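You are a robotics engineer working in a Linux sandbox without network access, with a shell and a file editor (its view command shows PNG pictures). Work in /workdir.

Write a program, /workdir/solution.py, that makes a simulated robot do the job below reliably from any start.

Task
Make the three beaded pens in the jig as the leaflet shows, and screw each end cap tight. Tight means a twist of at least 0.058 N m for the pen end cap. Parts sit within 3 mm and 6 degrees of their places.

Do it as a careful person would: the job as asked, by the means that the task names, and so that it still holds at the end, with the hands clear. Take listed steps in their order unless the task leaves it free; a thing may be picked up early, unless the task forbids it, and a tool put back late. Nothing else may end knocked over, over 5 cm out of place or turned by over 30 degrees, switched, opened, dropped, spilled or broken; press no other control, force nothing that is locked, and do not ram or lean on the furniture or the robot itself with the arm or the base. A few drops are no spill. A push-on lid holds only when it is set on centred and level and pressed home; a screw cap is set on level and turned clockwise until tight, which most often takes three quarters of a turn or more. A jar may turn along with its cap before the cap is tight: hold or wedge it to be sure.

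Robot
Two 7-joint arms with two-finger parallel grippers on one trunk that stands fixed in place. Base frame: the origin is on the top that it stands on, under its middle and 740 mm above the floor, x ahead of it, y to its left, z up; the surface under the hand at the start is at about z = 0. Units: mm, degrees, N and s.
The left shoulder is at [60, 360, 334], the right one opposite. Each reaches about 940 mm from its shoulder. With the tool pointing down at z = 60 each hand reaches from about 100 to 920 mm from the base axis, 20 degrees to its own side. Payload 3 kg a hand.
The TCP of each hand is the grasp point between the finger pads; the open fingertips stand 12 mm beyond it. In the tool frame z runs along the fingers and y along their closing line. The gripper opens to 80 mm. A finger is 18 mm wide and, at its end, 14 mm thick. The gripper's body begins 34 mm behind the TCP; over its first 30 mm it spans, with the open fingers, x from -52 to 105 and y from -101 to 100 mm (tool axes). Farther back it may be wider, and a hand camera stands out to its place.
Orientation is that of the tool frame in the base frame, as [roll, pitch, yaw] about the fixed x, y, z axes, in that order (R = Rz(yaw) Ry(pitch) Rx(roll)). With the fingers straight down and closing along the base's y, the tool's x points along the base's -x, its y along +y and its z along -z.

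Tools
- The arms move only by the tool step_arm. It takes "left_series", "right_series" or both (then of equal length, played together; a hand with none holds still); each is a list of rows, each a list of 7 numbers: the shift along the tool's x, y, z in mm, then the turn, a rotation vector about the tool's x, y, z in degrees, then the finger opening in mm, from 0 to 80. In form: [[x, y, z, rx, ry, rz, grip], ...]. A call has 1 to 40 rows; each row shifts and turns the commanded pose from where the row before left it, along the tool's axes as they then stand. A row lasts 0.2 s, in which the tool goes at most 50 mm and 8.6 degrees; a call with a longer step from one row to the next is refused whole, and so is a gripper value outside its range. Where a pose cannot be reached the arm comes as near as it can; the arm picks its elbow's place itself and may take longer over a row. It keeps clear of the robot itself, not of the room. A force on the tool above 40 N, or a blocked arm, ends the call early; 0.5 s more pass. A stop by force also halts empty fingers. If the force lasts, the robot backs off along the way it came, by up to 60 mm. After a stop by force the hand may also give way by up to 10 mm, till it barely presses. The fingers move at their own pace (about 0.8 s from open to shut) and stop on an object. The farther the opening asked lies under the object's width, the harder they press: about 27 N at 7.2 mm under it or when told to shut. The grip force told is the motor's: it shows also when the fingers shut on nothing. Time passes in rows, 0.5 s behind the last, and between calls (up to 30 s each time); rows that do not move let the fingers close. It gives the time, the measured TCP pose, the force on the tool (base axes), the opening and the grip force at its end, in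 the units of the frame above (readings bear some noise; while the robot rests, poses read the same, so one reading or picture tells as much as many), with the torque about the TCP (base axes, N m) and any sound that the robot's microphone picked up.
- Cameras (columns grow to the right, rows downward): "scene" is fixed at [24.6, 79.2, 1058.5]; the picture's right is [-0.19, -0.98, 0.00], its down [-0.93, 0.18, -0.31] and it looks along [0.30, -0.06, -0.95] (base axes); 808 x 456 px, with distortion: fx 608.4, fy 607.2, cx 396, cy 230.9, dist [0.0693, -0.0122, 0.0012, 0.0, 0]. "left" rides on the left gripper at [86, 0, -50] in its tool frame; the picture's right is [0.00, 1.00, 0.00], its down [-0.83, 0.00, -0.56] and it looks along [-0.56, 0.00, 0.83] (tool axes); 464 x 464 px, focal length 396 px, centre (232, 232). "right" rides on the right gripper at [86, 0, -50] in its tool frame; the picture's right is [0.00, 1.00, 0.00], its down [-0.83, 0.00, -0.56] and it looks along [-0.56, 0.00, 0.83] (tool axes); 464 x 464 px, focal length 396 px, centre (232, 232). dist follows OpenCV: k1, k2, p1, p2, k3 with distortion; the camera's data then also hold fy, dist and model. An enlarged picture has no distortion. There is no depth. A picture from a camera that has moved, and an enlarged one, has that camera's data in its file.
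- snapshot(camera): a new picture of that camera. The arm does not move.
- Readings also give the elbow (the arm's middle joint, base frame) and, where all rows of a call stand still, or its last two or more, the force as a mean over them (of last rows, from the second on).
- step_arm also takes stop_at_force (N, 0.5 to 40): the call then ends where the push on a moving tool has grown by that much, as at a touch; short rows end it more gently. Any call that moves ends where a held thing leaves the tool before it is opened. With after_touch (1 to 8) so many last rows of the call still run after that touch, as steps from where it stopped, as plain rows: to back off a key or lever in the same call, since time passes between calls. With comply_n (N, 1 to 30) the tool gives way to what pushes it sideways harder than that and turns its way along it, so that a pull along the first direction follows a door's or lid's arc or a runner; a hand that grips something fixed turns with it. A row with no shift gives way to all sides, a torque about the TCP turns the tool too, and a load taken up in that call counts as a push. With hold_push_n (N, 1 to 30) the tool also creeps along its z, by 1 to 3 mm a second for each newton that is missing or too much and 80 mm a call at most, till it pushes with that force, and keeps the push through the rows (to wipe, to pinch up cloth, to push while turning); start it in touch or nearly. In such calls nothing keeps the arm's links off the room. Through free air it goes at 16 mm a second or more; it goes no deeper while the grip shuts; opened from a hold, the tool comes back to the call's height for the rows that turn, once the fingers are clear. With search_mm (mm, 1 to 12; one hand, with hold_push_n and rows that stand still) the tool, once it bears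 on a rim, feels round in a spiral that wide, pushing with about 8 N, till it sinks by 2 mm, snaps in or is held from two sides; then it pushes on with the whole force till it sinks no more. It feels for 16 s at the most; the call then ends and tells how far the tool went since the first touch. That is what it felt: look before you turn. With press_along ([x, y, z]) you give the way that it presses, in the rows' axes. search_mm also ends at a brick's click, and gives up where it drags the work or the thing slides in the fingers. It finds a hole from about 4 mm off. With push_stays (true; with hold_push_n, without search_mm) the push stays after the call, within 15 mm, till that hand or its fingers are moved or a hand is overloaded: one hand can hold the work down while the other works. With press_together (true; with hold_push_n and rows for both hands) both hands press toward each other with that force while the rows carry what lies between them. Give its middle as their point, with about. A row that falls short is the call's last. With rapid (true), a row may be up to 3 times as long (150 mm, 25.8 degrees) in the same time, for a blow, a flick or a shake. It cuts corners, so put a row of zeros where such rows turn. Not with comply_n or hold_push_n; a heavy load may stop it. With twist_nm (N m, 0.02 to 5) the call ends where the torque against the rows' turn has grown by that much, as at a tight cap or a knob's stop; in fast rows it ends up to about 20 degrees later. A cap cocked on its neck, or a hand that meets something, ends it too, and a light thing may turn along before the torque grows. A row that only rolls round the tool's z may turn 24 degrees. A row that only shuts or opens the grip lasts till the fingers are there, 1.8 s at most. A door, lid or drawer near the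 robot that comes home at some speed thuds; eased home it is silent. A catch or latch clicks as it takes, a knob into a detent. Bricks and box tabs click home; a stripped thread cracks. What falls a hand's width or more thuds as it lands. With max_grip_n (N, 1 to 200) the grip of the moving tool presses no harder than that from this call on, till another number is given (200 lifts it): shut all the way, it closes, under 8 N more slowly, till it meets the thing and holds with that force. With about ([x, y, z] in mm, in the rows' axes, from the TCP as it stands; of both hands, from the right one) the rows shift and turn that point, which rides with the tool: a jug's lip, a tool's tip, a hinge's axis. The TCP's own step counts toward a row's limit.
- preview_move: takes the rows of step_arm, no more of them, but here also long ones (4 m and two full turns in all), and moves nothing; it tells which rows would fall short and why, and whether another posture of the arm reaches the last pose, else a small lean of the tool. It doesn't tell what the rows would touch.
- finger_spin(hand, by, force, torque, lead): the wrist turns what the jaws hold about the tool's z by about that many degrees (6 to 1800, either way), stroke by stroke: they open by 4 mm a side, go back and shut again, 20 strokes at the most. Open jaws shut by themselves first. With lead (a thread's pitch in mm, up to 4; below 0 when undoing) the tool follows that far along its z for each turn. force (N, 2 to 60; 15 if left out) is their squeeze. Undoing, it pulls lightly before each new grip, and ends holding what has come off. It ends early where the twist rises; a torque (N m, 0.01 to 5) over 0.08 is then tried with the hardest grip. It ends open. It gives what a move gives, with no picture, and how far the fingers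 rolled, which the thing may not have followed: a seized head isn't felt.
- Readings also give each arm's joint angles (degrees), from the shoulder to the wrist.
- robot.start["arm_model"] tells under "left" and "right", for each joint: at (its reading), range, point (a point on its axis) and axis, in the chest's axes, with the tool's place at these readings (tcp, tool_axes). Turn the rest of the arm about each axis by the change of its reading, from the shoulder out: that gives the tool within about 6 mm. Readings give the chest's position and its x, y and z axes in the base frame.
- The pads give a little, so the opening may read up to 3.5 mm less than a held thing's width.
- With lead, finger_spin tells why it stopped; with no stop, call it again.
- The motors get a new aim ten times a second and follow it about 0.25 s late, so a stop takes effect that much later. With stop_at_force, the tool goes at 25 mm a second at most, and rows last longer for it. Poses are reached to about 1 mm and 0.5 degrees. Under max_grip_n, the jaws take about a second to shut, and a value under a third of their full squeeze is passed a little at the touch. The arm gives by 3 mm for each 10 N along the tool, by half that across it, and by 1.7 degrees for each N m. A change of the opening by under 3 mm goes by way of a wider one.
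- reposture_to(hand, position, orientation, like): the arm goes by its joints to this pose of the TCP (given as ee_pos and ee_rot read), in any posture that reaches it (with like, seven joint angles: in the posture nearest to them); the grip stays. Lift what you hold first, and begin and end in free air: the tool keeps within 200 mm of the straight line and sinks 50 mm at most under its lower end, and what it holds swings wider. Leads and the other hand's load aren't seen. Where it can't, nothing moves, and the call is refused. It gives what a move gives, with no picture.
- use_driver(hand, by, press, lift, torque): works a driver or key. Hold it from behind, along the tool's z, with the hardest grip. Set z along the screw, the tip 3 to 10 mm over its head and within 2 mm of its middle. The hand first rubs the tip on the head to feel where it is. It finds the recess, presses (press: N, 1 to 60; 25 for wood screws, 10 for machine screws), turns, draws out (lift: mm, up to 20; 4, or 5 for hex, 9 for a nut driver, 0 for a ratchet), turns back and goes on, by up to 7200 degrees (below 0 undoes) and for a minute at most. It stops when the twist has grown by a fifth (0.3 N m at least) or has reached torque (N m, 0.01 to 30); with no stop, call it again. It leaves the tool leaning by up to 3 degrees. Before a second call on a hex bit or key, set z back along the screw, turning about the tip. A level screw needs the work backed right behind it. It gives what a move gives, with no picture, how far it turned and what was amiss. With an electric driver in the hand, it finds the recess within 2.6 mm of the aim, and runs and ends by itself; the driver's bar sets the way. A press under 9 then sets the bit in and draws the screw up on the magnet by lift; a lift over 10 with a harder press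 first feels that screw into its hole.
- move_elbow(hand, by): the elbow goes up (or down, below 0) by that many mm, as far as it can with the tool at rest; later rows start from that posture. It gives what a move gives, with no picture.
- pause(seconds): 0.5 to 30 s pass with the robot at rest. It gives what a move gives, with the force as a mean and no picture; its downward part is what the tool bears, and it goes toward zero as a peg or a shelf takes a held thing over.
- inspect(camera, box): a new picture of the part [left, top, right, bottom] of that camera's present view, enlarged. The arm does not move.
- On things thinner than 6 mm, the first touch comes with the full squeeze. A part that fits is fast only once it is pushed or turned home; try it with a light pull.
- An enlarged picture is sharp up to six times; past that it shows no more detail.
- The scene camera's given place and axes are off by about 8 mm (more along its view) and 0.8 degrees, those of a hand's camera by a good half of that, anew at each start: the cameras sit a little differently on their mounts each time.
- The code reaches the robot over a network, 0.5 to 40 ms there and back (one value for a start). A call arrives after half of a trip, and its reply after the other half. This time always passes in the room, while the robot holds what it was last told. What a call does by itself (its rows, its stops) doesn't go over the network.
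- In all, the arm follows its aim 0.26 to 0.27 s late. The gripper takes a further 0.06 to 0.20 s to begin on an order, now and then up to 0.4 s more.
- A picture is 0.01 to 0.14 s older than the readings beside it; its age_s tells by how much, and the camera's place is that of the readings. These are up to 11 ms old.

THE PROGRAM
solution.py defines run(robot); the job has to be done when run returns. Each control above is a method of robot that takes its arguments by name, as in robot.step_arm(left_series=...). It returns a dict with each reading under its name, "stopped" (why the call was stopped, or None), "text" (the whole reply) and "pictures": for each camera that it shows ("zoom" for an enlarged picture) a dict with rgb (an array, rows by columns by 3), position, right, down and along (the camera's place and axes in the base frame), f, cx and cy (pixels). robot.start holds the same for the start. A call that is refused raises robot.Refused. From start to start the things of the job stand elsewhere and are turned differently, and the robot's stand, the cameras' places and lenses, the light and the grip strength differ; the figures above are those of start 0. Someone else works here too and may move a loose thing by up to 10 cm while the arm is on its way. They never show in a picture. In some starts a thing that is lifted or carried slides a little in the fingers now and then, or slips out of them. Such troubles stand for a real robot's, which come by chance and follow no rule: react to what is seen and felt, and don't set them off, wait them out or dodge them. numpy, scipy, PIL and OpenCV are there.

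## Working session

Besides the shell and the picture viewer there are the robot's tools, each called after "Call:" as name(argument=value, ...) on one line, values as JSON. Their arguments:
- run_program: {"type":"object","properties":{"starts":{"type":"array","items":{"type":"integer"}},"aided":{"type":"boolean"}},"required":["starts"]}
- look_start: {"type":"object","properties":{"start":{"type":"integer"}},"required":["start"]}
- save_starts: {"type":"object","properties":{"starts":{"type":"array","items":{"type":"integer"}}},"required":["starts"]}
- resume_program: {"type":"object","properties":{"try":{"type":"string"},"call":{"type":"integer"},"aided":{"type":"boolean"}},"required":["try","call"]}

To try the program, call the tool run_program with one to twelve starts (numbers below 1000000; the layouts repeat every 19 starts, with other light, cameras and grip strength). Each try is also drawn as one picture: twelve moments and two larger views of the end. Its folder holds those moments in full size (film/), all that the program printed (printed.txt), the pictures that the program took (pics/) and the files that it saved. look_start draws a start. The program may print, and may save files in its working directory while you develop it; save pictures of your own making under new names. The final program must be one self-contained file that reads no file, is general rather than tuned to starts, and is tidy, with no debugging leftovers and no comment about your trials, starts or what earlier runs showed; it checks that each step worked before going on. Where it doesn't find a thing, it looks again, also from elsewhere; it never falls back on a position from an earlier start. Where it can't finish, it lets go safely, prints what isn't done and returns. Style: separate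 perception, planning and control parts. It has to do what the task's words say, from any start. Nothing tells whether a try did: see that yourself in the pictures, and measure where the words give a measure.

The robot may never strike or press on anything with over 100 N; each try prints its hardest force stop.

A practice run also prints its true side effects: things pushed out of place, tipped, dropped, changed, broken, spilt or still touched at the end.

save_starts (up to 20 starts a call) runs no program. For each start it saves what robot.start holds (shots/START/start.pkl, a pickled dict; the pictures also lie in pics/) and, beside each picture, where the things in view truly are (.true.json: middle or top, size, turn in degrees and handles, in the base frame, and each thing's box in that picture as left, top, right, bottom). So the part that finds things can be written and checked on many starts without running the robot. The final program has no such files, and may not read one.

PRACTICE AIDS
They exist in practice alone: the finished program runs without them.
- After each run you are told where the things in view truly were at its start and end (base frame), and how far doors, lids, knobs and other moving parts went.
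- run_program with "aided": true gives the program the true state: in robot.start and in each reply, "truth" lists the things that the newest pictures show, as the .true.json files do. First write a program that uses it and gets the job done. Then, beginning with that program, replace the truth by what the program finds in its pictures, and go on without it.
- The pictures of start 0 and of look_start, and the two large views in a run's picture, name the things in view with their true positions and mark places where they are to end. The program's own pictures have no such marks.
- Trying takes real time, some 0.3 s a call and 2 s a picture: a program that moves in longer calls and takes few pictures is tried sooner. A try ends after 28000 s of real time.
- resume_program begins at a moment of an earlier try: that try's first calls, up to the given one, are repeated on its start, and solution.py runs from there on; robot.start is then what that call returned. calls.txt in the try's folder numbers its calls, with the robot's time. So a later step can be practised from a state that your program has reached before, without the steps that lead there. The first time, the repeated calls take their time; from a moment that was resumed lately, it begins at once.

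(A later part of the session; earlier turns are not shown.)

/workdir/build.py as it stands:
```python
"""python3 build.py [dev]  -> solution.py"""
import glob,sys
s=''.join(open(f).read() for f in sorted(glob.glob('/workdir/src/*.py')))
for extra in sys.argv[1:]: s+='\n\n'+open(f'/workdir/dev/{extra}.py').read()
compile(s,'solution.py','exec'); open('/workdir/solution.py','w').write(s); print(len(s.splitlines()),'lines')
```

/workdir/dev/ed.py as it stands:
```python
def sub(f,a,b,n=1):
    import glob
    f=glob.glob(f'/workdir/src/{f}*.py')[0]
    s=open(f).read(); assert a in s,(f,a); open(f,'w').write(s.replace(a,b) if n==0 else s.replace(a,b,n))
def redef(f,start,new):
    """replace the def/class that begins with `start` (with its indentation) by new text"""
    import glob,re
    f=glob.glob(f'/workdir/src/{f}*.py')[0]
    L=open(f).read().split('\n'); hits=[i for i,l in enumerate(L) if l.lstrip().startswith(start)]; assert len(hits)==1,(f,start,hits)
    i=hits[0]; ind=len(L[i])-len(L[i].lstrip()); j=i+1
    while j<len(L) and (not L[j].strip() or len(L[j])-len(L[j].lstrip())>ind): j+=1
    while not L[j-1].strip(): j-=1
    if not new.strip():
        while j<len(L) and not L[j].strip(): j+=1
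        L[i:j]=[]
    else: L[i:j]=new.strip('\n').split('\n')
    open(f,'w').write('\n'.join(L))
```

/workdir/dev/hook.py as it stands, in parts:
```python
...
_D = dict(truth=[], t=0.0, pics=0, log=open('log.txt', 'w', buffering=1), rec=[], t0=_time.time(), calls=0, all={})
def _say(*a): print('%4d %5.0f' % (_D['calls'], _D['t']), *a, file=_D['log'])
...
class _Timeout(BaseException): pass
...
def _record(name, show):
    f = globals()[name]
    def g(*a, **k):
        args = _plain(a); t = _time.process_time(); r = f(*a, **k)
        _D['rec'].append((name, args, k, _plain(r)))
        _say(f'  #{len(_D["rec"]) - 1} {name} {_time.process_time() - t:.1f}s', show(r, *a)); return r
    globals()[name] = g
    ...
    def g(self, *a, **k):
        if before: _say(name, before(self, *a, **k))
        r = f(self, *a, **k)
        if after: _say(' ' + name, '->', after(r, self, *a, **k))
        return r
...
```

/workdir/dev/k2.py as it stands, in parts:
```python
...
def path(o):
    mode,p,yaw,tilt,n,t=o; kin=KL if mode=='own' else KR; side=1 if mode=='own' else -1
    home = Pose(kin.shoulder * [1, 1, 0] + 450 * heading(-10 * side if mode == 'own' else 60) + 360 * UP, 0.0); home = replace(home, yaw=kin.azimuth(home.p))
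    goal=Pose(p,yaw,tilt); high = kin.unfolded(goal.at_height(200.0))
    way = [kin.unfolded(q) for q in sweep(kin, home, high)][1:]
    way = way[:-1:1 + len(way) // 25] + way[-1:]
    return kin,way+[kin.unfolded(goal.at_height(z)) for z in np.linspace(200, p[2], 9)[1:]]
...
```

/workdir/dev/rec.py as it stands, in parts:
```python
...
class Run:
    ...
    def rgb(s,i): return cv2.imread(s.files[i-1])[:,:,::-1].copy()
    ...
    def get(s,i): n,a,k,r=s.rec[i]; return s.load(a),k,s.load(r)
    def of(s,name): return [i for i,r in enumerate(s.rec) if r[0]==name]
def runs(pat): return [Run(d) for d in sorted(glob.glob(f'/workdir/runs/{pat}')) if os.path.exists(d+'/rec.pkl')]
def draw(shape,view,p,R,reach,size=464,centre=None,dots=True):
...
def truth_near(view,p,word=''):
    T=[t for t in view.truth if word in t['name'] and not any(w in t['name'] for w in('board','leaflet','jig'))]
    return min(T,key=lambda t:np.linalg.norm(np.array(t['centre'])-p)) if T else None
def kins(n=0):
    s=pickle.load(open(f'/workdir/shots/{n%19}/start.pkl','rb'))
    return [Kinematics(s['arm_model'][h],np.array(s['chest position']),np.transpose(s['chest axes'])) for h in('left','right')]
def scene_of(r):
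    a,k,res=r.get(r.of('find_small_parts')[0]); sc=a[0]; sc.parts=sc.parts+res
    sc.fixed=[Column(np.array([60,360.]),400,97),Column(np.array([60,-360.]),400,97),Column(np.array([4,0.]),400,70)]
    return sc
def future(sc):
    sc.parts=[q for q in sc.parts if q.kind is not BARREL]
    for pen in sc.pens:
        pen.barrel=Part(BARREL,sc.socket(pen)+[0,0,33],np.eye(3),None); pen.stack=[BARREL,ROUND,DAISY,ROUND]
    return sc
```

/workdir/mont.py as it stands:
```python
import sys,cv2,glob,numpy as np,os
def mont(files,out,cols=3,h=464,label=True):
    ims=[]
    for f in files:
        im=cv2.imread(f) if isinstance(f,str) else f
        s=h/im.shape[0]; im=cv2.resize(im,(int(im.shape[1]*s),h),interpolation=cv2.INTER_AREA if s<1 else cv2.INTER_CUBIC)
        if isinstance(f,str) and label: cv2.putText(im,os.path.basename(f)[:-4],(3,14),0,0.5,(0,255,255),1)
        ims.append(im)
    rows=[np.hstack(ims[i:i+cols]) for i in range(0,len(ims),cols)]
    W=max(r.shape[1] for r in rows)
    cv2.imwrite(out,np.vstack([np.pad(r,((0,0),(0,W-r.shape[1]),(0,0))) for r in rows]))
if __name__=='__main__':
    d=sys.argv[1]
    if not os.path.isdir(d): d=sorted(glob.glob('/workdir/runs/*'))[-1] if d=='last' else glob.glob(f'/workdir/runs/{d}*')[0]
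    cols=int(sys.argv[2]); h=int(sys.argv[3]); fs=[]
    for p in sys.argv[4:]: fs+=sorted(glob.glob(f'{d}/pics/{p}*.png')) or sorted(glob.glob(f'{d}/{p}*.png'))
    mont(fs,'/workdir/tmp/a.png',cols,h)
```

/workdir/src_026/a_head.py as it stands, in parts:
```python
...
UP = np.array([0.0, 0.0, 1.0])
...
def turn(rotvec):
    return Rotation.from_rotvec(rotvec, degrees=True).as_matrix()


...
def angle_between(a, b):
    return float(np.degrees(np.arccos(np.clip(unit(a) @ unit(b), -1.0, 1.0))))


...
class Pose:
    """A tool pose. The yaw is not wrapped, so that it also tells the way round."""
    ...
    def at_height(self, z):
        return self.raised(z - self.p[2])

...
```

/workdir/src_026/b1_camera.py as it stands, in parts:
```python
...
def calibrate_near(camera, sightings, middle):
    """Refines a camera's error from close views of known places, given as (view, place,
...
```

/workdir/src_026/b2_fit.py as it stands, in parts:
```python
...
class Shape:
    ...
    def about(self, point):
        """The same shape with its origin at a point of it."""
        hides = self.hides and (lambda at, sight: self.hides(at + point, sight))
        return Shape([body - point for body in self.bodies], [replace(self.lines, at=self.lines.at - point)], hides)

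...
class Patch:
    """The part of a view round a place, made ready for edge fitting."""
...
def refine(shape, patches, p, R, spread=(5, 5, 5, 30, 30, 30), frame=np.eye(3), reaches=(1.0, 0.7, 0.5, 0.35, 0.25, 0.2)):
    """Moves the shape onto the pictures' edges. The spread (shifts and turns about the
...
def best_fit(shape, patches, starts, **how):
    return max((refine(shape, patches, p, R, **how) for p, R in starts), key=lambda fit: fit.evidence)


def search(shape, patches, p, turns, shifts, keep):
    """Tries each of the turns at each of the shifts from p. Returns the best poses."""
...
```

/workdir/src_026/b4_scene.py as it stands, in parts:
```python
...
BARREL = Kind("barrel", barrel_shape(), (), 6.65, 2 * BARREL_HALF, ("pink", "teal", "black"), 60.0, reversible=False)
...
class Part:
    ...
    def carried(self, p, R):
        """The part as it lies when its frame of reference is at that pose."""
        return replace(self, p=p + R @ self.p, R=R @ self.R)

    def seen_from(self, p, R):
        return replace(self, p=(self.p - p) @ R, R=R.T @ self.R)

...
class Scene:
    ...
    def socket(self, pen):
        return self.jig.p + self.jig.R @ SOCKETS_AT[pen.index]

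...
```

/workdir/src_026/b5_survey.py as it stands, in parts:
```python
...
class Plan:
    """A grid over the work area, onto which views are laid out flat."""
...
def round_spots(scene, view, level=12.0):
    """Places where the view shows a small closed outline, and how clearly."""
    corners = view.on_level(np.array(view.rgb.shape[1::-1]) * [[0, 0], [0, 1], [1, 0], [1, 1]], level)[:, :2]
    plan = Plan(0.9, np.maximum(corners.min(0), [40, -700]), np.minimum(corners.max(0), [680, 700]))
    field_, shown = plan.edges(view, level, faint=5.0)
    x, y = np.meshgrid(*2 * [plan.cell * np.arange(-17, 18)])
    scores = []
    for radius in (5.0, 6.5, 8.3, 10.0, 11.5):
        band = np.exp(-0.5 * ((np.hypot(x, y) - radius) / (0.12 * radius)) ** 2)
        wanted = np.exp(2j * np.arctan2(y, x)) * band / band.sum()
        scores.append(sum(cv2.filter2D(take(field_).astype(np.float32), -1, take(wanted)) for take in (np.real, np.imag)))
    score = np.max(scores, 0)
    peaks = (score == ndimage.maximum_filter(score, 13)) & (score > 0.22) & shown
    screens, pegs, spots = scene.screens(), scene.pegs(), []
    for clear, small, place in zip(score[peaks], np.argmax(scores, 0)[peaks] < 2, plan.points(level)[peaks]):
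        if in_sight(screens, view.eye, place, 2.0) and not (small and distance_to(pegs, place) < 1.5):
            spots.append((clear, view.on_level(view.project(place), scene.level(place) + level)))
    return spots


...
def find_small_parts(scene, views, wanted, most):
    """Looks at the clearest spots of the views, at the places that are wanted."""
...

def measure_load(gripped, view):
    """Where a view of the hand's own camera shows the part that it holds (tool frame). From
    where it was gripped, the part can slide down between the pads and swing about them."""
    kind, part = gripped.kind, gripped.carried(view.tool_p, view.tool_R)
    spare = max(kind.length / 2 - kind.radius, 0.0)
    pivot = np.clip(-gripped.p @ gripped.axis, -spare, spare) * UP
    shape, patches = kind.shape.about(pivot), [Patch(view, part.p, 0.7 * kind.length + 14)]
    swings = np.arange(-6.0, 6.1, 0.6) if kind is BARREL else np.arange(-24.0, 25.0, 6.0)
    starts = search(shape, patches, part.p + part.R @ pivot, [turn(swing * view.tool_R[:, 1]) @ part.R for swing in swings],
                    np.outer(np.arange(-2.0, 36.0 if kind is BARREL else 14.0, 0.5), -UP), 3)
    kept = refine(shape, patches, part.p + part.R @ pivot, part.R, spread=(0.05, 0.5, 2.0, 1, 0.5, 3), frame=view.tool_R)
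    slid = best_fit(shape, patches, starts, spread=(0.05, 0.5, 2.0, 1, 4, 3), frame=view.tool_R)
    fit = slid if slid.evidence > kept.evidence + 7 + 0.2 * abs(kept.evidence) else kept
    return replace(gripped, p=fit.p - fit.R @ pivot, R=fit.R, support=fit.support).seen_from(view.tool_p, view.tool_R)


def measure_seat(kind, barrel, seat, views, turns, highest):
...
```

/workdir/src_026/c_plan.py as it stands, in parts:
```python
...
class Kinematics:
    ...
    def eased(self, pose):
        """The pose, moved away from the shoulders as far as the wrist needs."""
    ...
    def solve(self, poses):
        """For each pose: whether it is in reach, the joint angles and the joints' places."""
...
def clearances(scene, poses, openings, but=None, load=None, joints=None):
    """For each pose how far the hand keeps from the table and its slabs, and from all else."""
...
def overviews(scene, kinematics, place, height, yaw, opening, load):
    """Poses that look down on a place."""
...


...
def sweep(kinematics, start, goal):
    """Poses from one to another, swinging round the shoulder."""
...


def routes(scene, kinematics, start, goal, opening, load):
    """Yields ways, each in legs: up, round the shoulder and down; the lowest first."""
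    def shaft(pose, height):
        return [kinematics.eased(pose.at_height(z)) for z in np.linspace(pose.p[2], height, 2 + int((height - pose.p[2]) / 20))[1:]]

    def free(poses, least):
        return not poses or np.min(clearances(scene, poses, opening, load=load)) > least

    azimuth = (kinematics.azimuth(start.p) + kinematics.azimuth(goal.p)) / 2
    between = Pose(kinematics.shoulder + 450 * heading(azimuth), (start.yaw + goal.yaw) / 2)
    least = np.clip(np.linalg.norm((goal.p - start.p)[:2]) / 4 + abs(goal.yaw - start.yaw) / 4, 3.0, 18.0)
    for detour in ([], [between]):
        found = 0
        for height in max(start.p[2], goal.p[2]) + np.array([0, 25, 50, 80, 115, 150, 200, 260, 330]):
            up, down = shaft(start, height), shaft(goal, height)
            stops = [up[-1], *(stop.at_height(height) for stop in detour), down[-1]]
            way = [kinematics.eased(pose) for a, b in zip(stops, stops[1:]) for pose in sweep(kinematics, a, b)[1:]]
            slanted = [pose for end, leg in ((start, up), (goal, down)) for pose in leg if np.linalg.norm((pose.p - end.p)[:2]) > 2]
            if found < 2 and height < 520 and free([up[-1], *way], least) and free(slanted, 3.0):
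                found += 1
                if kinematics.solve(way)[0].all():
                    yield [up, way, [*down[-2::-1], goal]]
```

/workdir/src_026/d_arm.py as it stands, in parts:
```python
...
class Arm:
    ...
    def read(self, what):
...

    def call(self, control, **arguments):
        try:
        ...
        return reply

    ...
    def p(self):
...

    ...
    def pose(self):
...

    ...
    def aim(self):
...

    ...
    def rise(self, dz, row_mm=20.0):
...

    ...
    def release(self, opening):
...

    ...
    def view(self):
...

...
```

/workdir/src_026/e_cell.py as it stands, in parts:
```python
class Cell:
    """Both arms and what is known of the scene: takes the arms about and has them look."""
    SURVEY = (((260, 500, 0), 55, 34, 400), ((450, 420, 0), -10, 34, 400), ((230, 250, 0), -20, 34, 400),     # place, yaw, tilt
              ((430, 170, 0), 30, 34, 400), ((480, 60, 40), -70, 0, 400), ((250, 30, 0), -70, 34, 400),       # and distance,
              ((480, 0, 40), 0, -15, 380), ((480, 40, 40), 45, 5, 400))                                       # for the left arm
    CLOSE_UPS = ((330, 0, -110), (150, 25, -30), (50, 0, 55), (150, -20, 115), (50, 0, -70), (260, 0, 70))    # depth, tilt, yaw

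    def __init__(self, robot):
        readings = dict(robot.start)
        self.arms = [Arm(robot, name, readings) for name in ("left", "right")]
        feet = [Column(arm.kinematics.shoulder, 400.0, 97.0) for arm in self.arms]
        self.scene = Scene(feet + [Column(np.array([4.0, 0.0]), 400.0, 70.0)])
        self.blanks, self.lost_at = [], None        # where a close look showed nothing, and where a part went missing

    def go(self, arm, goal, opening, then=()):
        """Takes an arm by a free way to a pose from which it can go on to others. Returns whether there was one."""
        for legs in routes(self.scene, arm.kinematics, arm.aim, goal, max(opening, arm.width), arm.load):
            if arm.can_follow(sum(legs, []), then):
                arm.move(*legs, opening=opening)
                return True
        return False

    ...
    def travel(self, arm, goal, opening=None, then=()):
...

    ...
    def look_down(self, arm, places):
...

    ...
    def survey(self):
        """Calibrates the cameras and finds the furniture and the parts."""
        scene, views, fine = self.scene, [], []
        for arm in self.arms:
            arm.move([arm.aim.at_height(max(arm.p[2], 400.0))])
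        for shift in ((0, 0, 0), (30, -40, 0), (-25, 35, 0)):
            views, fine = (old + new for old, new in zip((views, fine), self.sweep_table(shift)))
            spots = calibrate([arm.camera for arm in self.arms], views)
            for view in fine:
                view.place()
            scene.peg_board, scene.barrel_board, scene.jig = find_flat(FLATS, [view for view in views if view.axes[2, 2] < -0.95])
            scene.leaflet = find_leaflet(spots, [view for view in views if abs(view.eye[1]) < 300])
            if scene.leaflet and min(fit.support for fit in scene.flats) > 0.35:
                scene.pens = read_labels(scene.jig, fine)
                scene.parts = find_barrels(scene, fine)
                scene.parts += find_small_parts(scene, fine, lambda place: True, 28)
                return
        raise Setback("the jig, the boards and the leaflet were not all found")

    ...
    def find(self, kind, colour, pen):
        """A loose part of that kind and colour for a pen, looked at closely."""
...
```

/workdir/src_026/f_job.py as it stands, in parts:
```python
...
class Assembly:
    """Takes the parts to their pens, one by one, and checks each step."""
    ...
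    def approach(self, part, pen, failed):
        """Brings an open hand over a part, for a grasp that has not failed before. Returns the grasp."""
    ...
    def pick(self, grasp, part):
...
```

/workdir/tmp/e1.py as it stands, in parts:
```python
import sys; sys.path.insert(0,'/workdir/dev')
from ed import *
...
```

```bash
cd /workdir && cat > tmp/e.py <<'E'
import sys; sys.path.insert(0,'/workdir/dev')
from ed import *
redef('b5','def measure_load','''
def measure_load(gripped, view):
    """Where a view of the hand's own camera shows the part that it holds (tool frame). From
    where it was gripped, the part can slide down between the pads and swing about them."""
    kind, part = gripped.kind, gripped.carried(view.tool_p, view.tool_R)
    spare = max(kind.length / 2 - kind.radius, 0.0)
    pivot = np.clip(-gripped.p @ gripped.axis, -spare, spare) * UP
    shape, patches, at = kind.shape.about(pivot), [Patch(view, part.p, 0.7 * kind.length + 14)], part.p + part.R @ pivot
    swings, slides = (np.arange(-6.0, 6.1, 0.6), range(0, 40, 5)) if kind is BARREL else (np.arange(-24.0, 25.0, 6.0), range(0, 15, 5))
    turns, shifts = [turn(swing * view.tool_R[:, 1]) @ part.R for swing in swings], np.outer(np.arange(-2.5, 2.6, 0.5), UP)
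    starts = [start for slide in slides for start in search(shape, patches, at - slide * UP, turns, shifts, 2)]
    kept = refine(shape, patches, at, part.R, spread=(0.05, 0.5, 2.0, 1, 0.5, 3), frame=view.tool_R)
    slid = best_fit(shape, patches, starts, spread=(0.05, 0.5, 2.0, 1, 4, 3), frame=view.tool_R)
    fit = slid if slid.evidence > kept.evidence + 7 + 0.2 * abs(kept.evidence) else kept
    return replace(gripped, p=fit.p - fit.R @ pivot, R=fit.R, support=fit.support).seen_from(view.tool_p, view.tool_R)
''')
E
python3 tmp/e.py; cat > tmp/v.py <<'E'
exec(open('/workdir/dev/rec.py').read())
ch=0;n=0
for r in runs('027_start65')+runs('026_start*')+runs('019_start51'):
    for i in r.of('measure_load'):
        (g,v),k,res=r.get(i); t0=time.time(); new=measure_load(g,v); n+=1
        q=new.carried(v.tool_p,v.tool_R); o=res.carried(v.tool_p,v.tool_R); t=truth_near(v,q.p)
        if t and (np.linalg.norm(new.ends-res.ends,axis=1).max()>1.5 or np.linalg.norm(q.p-t['centre'])>3): print(r.dir[-11:],i,g.kind.name,f'old {res.support:.2f}',(o.p-t['centre']).round(1),f'new {new.support:.2f}',(q.p-t['centre']).round(1),'slid',(new.p-g.p).round(1),'swing %.1f'%angle_between(new.axis,g.axis),'%.1fs'%(time.time()-t0))
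print(n)
E
time python3 tmp/v.py
```

```text
027_start65 43 barrel old 0.33 [-2.2 -1.4 14.8] new 0.58 [-0.7 -0.1 -0.5] slid [-0.4 -0.1 34.9] swing 0.7 0.7s
027_start65 45 barrel old 0.31 [ 4.3 -1.  14.8] new 0.63 [ 0.3  0.1 -0.1] slid [ 0.3 -0.1 33.8] swing 0.3 0.7s
027_start65 46 barrel old 0.42 [ 2.2 -4.9 13.8] new 0.71 [ 1.1 -2.  -5. ] slid [-1.8 -0.1 38.2] swing 1.8 0.8s
027_start65 47 barrel old 0.42 [ 0.9 -4.2 14.5] new 0.69 [ 0.  -1.5 -3.2] slid [ 1.8 -0.1 36.5] swing 3.9 0.7s
027_start65 48 barrel old 0.43 [ 1.2 -2.7 15.3] new 0.67 [ 0.6 -1.  -2.6] slid [ 4.8 -0.5 35.8] swing 6.3 0.7s
027_start65 51 barrel old 0.32 [  1.8 -12.3   8.5] new 0.42 [ 1.3 -9.3 -4.1] slid [ 7.4 -0.3 34.7] swing 9.9 0.7s
027_start65 52 barrel old 0.37 [ 4.2 -8.5  9.2] new 0.55 [ 2.8 -4.3 -0.6] slid [11.7 -0.1 31.6] swing 10.4 0.7s
027_start65 53 barrel old 0.38 [ 4.6 -9.1  8.2] new 0.53 [ 3.1 -5.5 -0.4] slid [10.6 -0.1 31.5] swing 10.1 0.7s
027_start65 55 barrel old 0.34 [-16.5   2.    0.2] new 0.43 [-12.1   2.   -5.8] slid [ 8.5 -0.3 35.3] swing 11.2 0.7s
027_start65 56 barrel old 0.27 [-18.2   2.8   3.5] new 0.50 [-9.4  2.2 -3.6] slid [11.8 -0.4 33.8] swing 10.9 0.7s
027_start65 57 barrel old 0.29 [-19.5   3.9  -0.6] new 0.48 [-11.4   2.9   0.5] slid [ 9.3 -0.4 28.6] swing 12.4 0.7s
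027_start65 58 barrel old 0.20 [-19.6   3.2  30. ] new 0.49 [-10.1   2.6  -2.8] slid [10.6 -0.4 32.4] swing 12.7 0.8s
026_start60 87 daisy bead old 0.59 [-2.6  1.3 -2. ] new 0.59 [-2.6  1.3 -2. ] slid [ 0.  -0.1  2. ] swing 2.9 0.2s
026_start60 89 daisy bead old 0.57 [-1.6  3.1 -1.6] new 0.57 [-1.6  3.1 -1.6] slid [0.  0.  1.9] swing 2.4 0.2s
026_start60 90 daisy bead old 0.56 [-2.7  0.  -1.8] new 0.56 [-2.7  0.  -1.8] slid [0.1 0.1 1.9] swing 3.2 0.3s
026_start60 132 end cap old 0.46 [0.  0.  0.5] new 0.63 [ 0.2 -0.3  1. ] slid [-0.   0.1 -3.1] swing 0.8 0.2s
026_start60 133 end cap old 0.43 [  1.9  -1.3 -12.5] new 0.50 [ 1.5 -1.  -6.7] slid [-7.  -0.1  1.6] swing 1.5 0.1s
484
real	2m27.186s
user	2m21.420s
sys	0m7.203s
```

```bash
cd /workdir && grep -n -B4 -A8 "#132 " runs/026_start60/log.txt | cut -c1-200; grep -n -B6 "cannot be put on" runs/026_start61/log.txt | cut -c1-200; cat > tmp/v.py <<'E'
exec(open('/workdir/dev/rec.py').read())
r=Run('026_start60'); ims=[]
for i in (87,131,132,133):
    if r.rec[i][0]!='measure_load': i=max(j for j in r.of('measure_load') if j<i)
    (g,v),k,res=r.get(i); q=measure_load(g,v).carried(v.tool_p,v.tool_R)
    ims+= [cv2.resize(v.rgb[:,:,::-1],(464,464)), draw(g.kind.shape,v,q.p,q.R,20)]
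    print(i,v.file,g.p,g.axis,truth_near(v,q.p))
cv2.imwrite('/workdir/tmp/a.png',np.vstack([np.hstack(ims[::2]),np.hstack(ims[1::2])]))
E
python3 tmp/v.py
```

```text
198- 643  1090   #129 measure_again 0.0s sup 0.68 moved [ 0.1 -0.   0. ] tip [ 0.1 -0.1  0. ] <end cap err [ 0.2 -0.1 -0.2] yaw 12 tilt 0>
199- 654  1101   #130 measure_load 0.1s sup 0.36 at [-6.7 -0.1  5.1] axis [ 70   0 -71] moved [ 0.  -0.1 -1. ] <end cap err [-1.  -1.1 -0.1] yaw 11 tilt 1>
200- 654  1101  pick -> width 12.2 of 12.7 F 20.0
201- 658  1111   #131 measure_barrel 0.9s 2v barrel [331.5  15.   81.3] lean 1.8 yaw 4.5 sup 0.76 tip [333.   13.6 150.3] <pink barrel err [-0.5  1.   0.3] yaw 34 tilt 2>
202: 659  1111   #132 measure_load 0.1s sup 0.46 at [-7.  -0.   3.6] axis [ 94  -1 -33] moved [-0.3 -0.  -2.6] <end cap err [0.  0.  0.5] yaw 63 tilt 45>
203- 661  1116   #133 measure_load 0.1s sup 0.43 at [-19.   -0.1  10.1] axis [ 77   1 -64] moved [-12.3  -0.1   4. ] <end cap err [  1.9  -1.3 -12.5] yaw 69 tilt 26>
204- 663  1119   #134 measure_load 0.1s sup 0.38 at [-6.7 -0.2  5.6] axis [ 70  -6 -71] moved [ 0.  -0.2 -0.6] <end cap err [ 1.5 -1.3 -0. ] yaw 71 tilt 5>
205- 665  1122   #135 measure_load 0.1s sup 0.44 at [-5.   0.   4.1] axis [ 42   2 -91] moved [ 1.7  0.  -2.1] <end cap err [ 1.9 -0.8  2.2] yaw 71 tilt 1>
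206- 665  1122 enter goal [333.6  12.7 162. ] yaw 135 tilt 45 mouth [333.   13.6 150.3]
207- 672  1129   STOP right step_arm stopped in row 4 (right hand): the force on the tool changed by as much as was asked; the commanded pose now lies on the row's line, as far along as t {} [331.8  1
208- 680  1137   STOP right step_arm stopped in row 3 (right hand): the force on the tool changed by as much as was asked; the commanded pose now lies on the row's line, as far along as t {} [332.9  1
209- 688  1144   STOP right step_arm stopped in row 3 (right hand): the force on the tool changed by as much as was asked; the commanded pose now lies on the row's line, as far along as t {} [333.   1
210- 696  1152   STOP right step_arm stopped in row 3 (right hand): the force on the tool changed by as much as was asked; the commanded pose now lies on the row's line, as far along as t {} [330.7  1
189- 603  1010  approach -> right [215.6 273.4  15.3] yaw 165 tilt -12 cost 5.0 direct True at [1.7 0.  7.6] q [ 26  65  55  98 -52  49 -65]
190- 609  1015   #125 measure_again 0.0s sup 0.80 moved [-0.3  0.   0. ] tip [-0.3  0.1  0. ] <purple bead err [-0.6  0.4 -0.5] yaw 72 tilt 99>
191- 621  1028   #126 measure_load 0.1s sup 0.69 at [ 2.6 -0.   6.7] axis [ 94  -1 -35] moved [-0.  -0.  -0.7] <purple bead err [-0.1 -0.2 -0.2] yaw 72 tilt 99>
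192- 621  1028  pick -> width 14.6 of 16.5 F 20.6
193- 625  1035   #127 measure_barrel 0.8s 2v barrel [267.8 130.7  81. ] lean 0.1 yaw 176.0 sup 0.76 tip [267.7 130.7 150. ] <black barrel err [ 0.8 -0.3  0. ] yaw 30 tilt 0>
194- 626  1035   #128 measure_load 0.1s sup 0.68 at [ 2.6 -0.   6.7] axis [ 94   1 -35] moved [-0.  -0.  -0.6] <purple bead err [ 0.   0.  -0.3] yaw 7 tilt 111>
195: 626  1035 recover SETBACK <run_path>.Setback: as it is held, it cannot be put on
87 /workdir/runs/026_start60/pics/516_zoom.png [-0.41 -0.    2.23] [ 0.   -0.01 -1.  ] {'name': 'daisy bead', 'centre': [334.0, 244.0, 45.0], 'size': [22.0, 10.0, 22.0], 'yaw': -99.0, 'tilt': 0, 'foot_top_z': [34.0, 56.0]}
130 /workdir/runs/026_start60/pics/838_zoom.png [-6.71  0.    6.13] [ 0.7   0.   -0.71] {'name': 'pen end cap', 'centre': [105.0, -227.0, 33.0], 'size': [13.0, 13.0, 15.0], 'yaw': 11.0, 'tilt': 1, 'foot_top_z': [25.0, 40.0]}
132 /workdir/runs/026_start60/pics/845_zoom.png [-6.71  0.    6.13] [ 0.7   0.   -0.71] {'name': 'pen end cap', 'centre': [324.0, 23.0, 193.0], 'size': [13.0, 13.0, 15.0], 'yaw': 63.0, 'tilt': 45, 'foot_top_z': [182.0, 205.0]}
133 /workdir/runs/026_start60/pics/848_zoom.png [-6.71  0.    6.13] [ 0.7   0.   -0.71] {'name': 'pen end cap', 'centre': [335.0, 12.0, 171.0], 'size': [13.0, 13.0, 15.0], 'yaw': 69.0, 'tilt': 26, 'foot_top_z': [160.0, 181.0]}
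```

View /workdir/tmp/a.png

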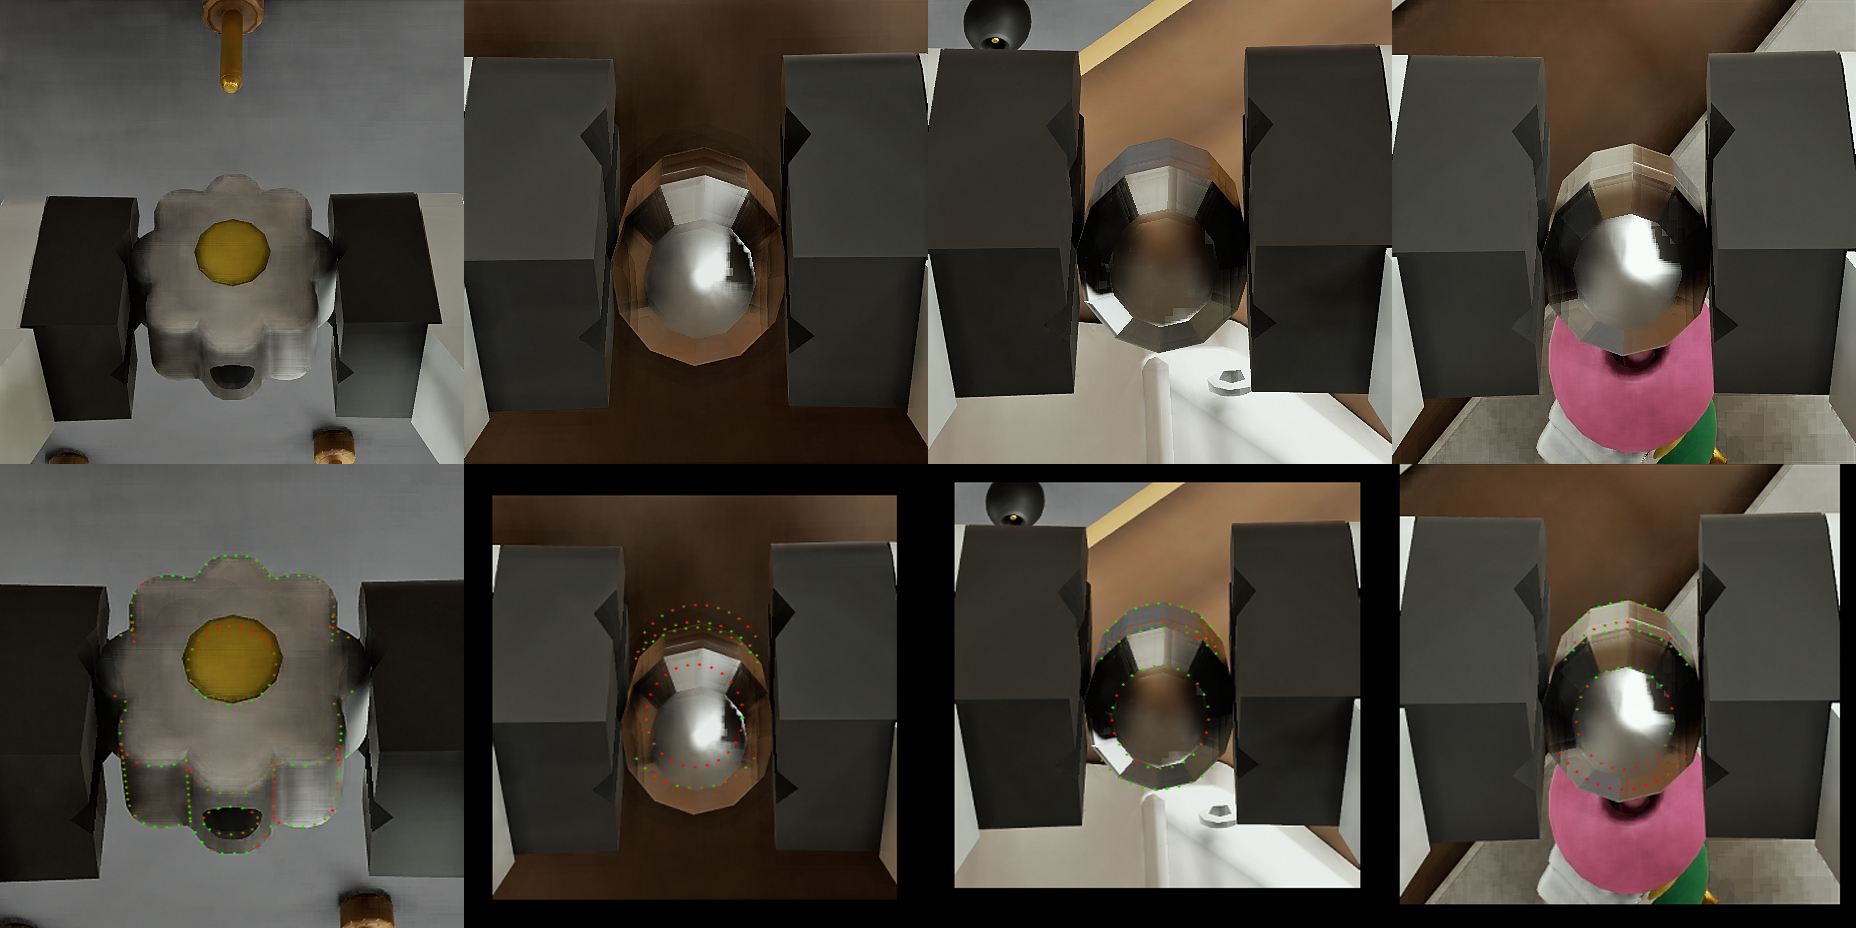

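```bash
cd /workdir && cat > tmp/e.py <<'E'
import sys; sys.path.insert(0,'/workdir/dev')
from ed import *
# ---- planning
sub('c','''            if found < 2 and height < 520 and free([up[-1], *way], least) and free(slanted, 3.0):
                found += 1
                if kinematics.solve(way)[0].all():
                    yield [up, way, [*down[-2::-1], goal]]
''','''            if found < 2 and height < 520 and free([up[-1], *way], least) and free(slanted, 3.0):
                found += 1
                if kinematics.solve(way)[0].all():
                    yield [up, way, [*down[-2::-1], goal]]


def carrying_routes(scene, kinematics, start, goal, opening, load):
    """Yields ways like routes, but first those that keep a load low over the table for as long as there is room."""
    height = max(start.p[2], 65.0)
    if load and goal.p[2] > height + 40:
        low = [kinematics.eased(pose) for pose in sweep(kinematics, start.at_height(height), goal.at_height(height))]
        free = (np.minimum(*clearances(scene, low, opening, load=load)) > 22) & kinematics.solve(low)[0]
        low = low[:max(np.append(free, False).argmin() - 1, 0)]
        if len(low) > 2:
            yield from ([low[:1], low[1:], *legs] for legs in routes(scene, kinematics, low[-1], goal, opening, load))
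    yield from routes(scene, kinematics, start, goal, opening, load)
''')
sub('e','for legs in routes(self.scene','for legs in carrying_routes(self.scene')
# ---- wider search
sub('b5','plan = Plan(0.9, np.maximum(corners.min(0), [40, -700]), np.minimum(corners.max(0), [680, 700]))',
 'plan = Plan(0.9, np.maximum(corners.min(0), [-200, -750]), np.minimum(corners.max(0), [800, 750]))')
sub('e','''    CLOSE_UPS =''','''    OUTSKIRTS = ((680, 200, 0), (660, 480, 0), (330, 640, 0), (20, 600, 0), (20, 170, 0))
    CLOSE_UPS =''')
sub('e','find_small_parts(scene, fine, lambda place: True, 28)','find_small_parts(scene, fine, lambda place: 40 < place[0] < 680, 28)')
E
python3 tmp/e.py; cat > dev/xp2.py <<'E'
def keep_views(tag, views): return None
_record('keep_views', lambda r, tag, views: f"{tag} {len(views)}v")
def _xrun(robot):
    cell = Cell(robot); assembly = Assembly(cell); scene = cell.scene
    cell.survey()
    rng = np.random.default_rng(int(abs(scene.jig.p[0]) * 1000))
    pens = sorted(scene.pens, key=lambda pen: BARREL.colours.index(pen.colour))
    drops = []
    cell.calibrate_near(cell.arms[1])
    _grasps = cell.grasps
    cell.grasps = lambda part, pen: (g for g in _grasps(part, pen) if g.arm is cell.arms[1])
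    for k, pen in enumerate(pens):
        try:
            part = cell.find(BARREL, pen.colour, pen)
            grasp = assembly.approach(part, pen, []); arm = grasp.arm
            assembly.pick(grasp, part)
            share = (rng.uniform(0.3, 0.8), rng.uniform(0.85, 1.05), rng.uniform(0.0, 0.3))[k]
            at = part.p + share * (scene.socket(pen) - part.p) + rng.normal(0, 3, 3)
            cell.travel(arm, Pose(np.append(at[:2], rng.uniform(180, 250)), arm.aim.yaw, rng.choice([0, 0, 20])))
            arm.release(20.0); arm.call('pause', seconds=2.0); arm.rise(330 - arm.p[2]); drops.append(at)
            views = cell.look_down(arm, at * [1, 1, 0] + np.array([[-30, 60, 0], [-30, -60, 0], [60, 0, 0]]))
            keep_views(pen.colour, views)
            _say('DROP', at, [(t['name'], t['centre'], t['tilt'], t['size']) for t in _D['last'] if t['name'] == pen.colour + ' pen barrel'])
        except Setback as s: _say('XP', s)
    for arm in cell.arms:
        keep_views('outskirts ' + arm.name, cell.look_down(arm, np.array(cell.OUTSKIRTS) * [1, arm.side, 1]))
_run = _xrun
E
python3 build.py hook xp2; cat > tmp/v.py <<'E'
exec(open('/workdir/dev/rec.py').read())
sc=future(scene_of(Run('026_start64'))); KK=kins(7)
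for k,side in zip(KK,(1,-1)):
  for place in ((680, 200, 0), (660, 480, 0), (330, 640, 0), (20, 600, 0), (20, 170, 0)):
    o=next(overviews(sc,k,np.array(place)*[1,side,1],400.,0,80,None),None)
    print(place,side,o and (o.pose.p.round(),o.pose.yaw,o.pose.tilt,round(o.cost,1),k.solve([o.pose])[1].round()))
E
python3 tmp/v.py
```

```text
2398 lines
(680, 200, 0) 1 (array([673., 159., 310.]), -100, 34.0, np.float64(1.4), array([[ 21.,  24.,   7.,  91., -35.,  80., -61.]]))
(660, 480, 0) 1 (array([667., 439., 310.]), -80, 34.0, np.float64(1.0), array([[ -6.,  16.,   8., 102., -37.,  74., -63.]]))
(330, 640, 0) 1 (array([372., 640., 310.]), 0, 34.0, np.float64(0.0), array([[-41.,  -3.,   8., 125., -18.,  88., -28.]]))
(20, 600, 0) 1 (array([ 62., 600., 310.]), 0, 34.0, np.float64(0.0), array([[-83., -55.,  17., 168., -19.,  76., -68.]]))
(20, 170, 0) 1 (array([136., 170., 291.]), 0, 48, np.float64(2.3), array([[ 61., -42., -22., 164.,  20.,  90.,  43.]]))
(680, 200, 0) -1 (array([ 673., -159.,  310.]), 100, 34.0, np.float64(1.4), array([[ 21.,  24.,   7.,  91., -35.,  80., -61.]]))
(660, 480, 0) -1 (array([ 667., -439.,  310.]), 80, 34.0, np.float64(1.0), array([[ -5.,  16.,   8., 102., -37.,  74., -63.]]))
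(330, 640, 0) -1 (array([ 372., -640.,  310.]), 0, 34.0, np.float64(0.0), array([[-41.,  -3.,   8., 125., -18.,  88., -28.]]))
(20, 600, 0) -1 (array([  62., -600.,  310.]), 0, 34.0, np.float64(0.0), array([[-83., -55.,  17., 168., -19.,  76., -68.]]))
(20, 170, 0) -1 (array([ 136., -170.,  291.]), 0, 48, np.float64(2.3), array([[ 61., -42., -22., 164.,  20.,  90.,  43.]]))
```

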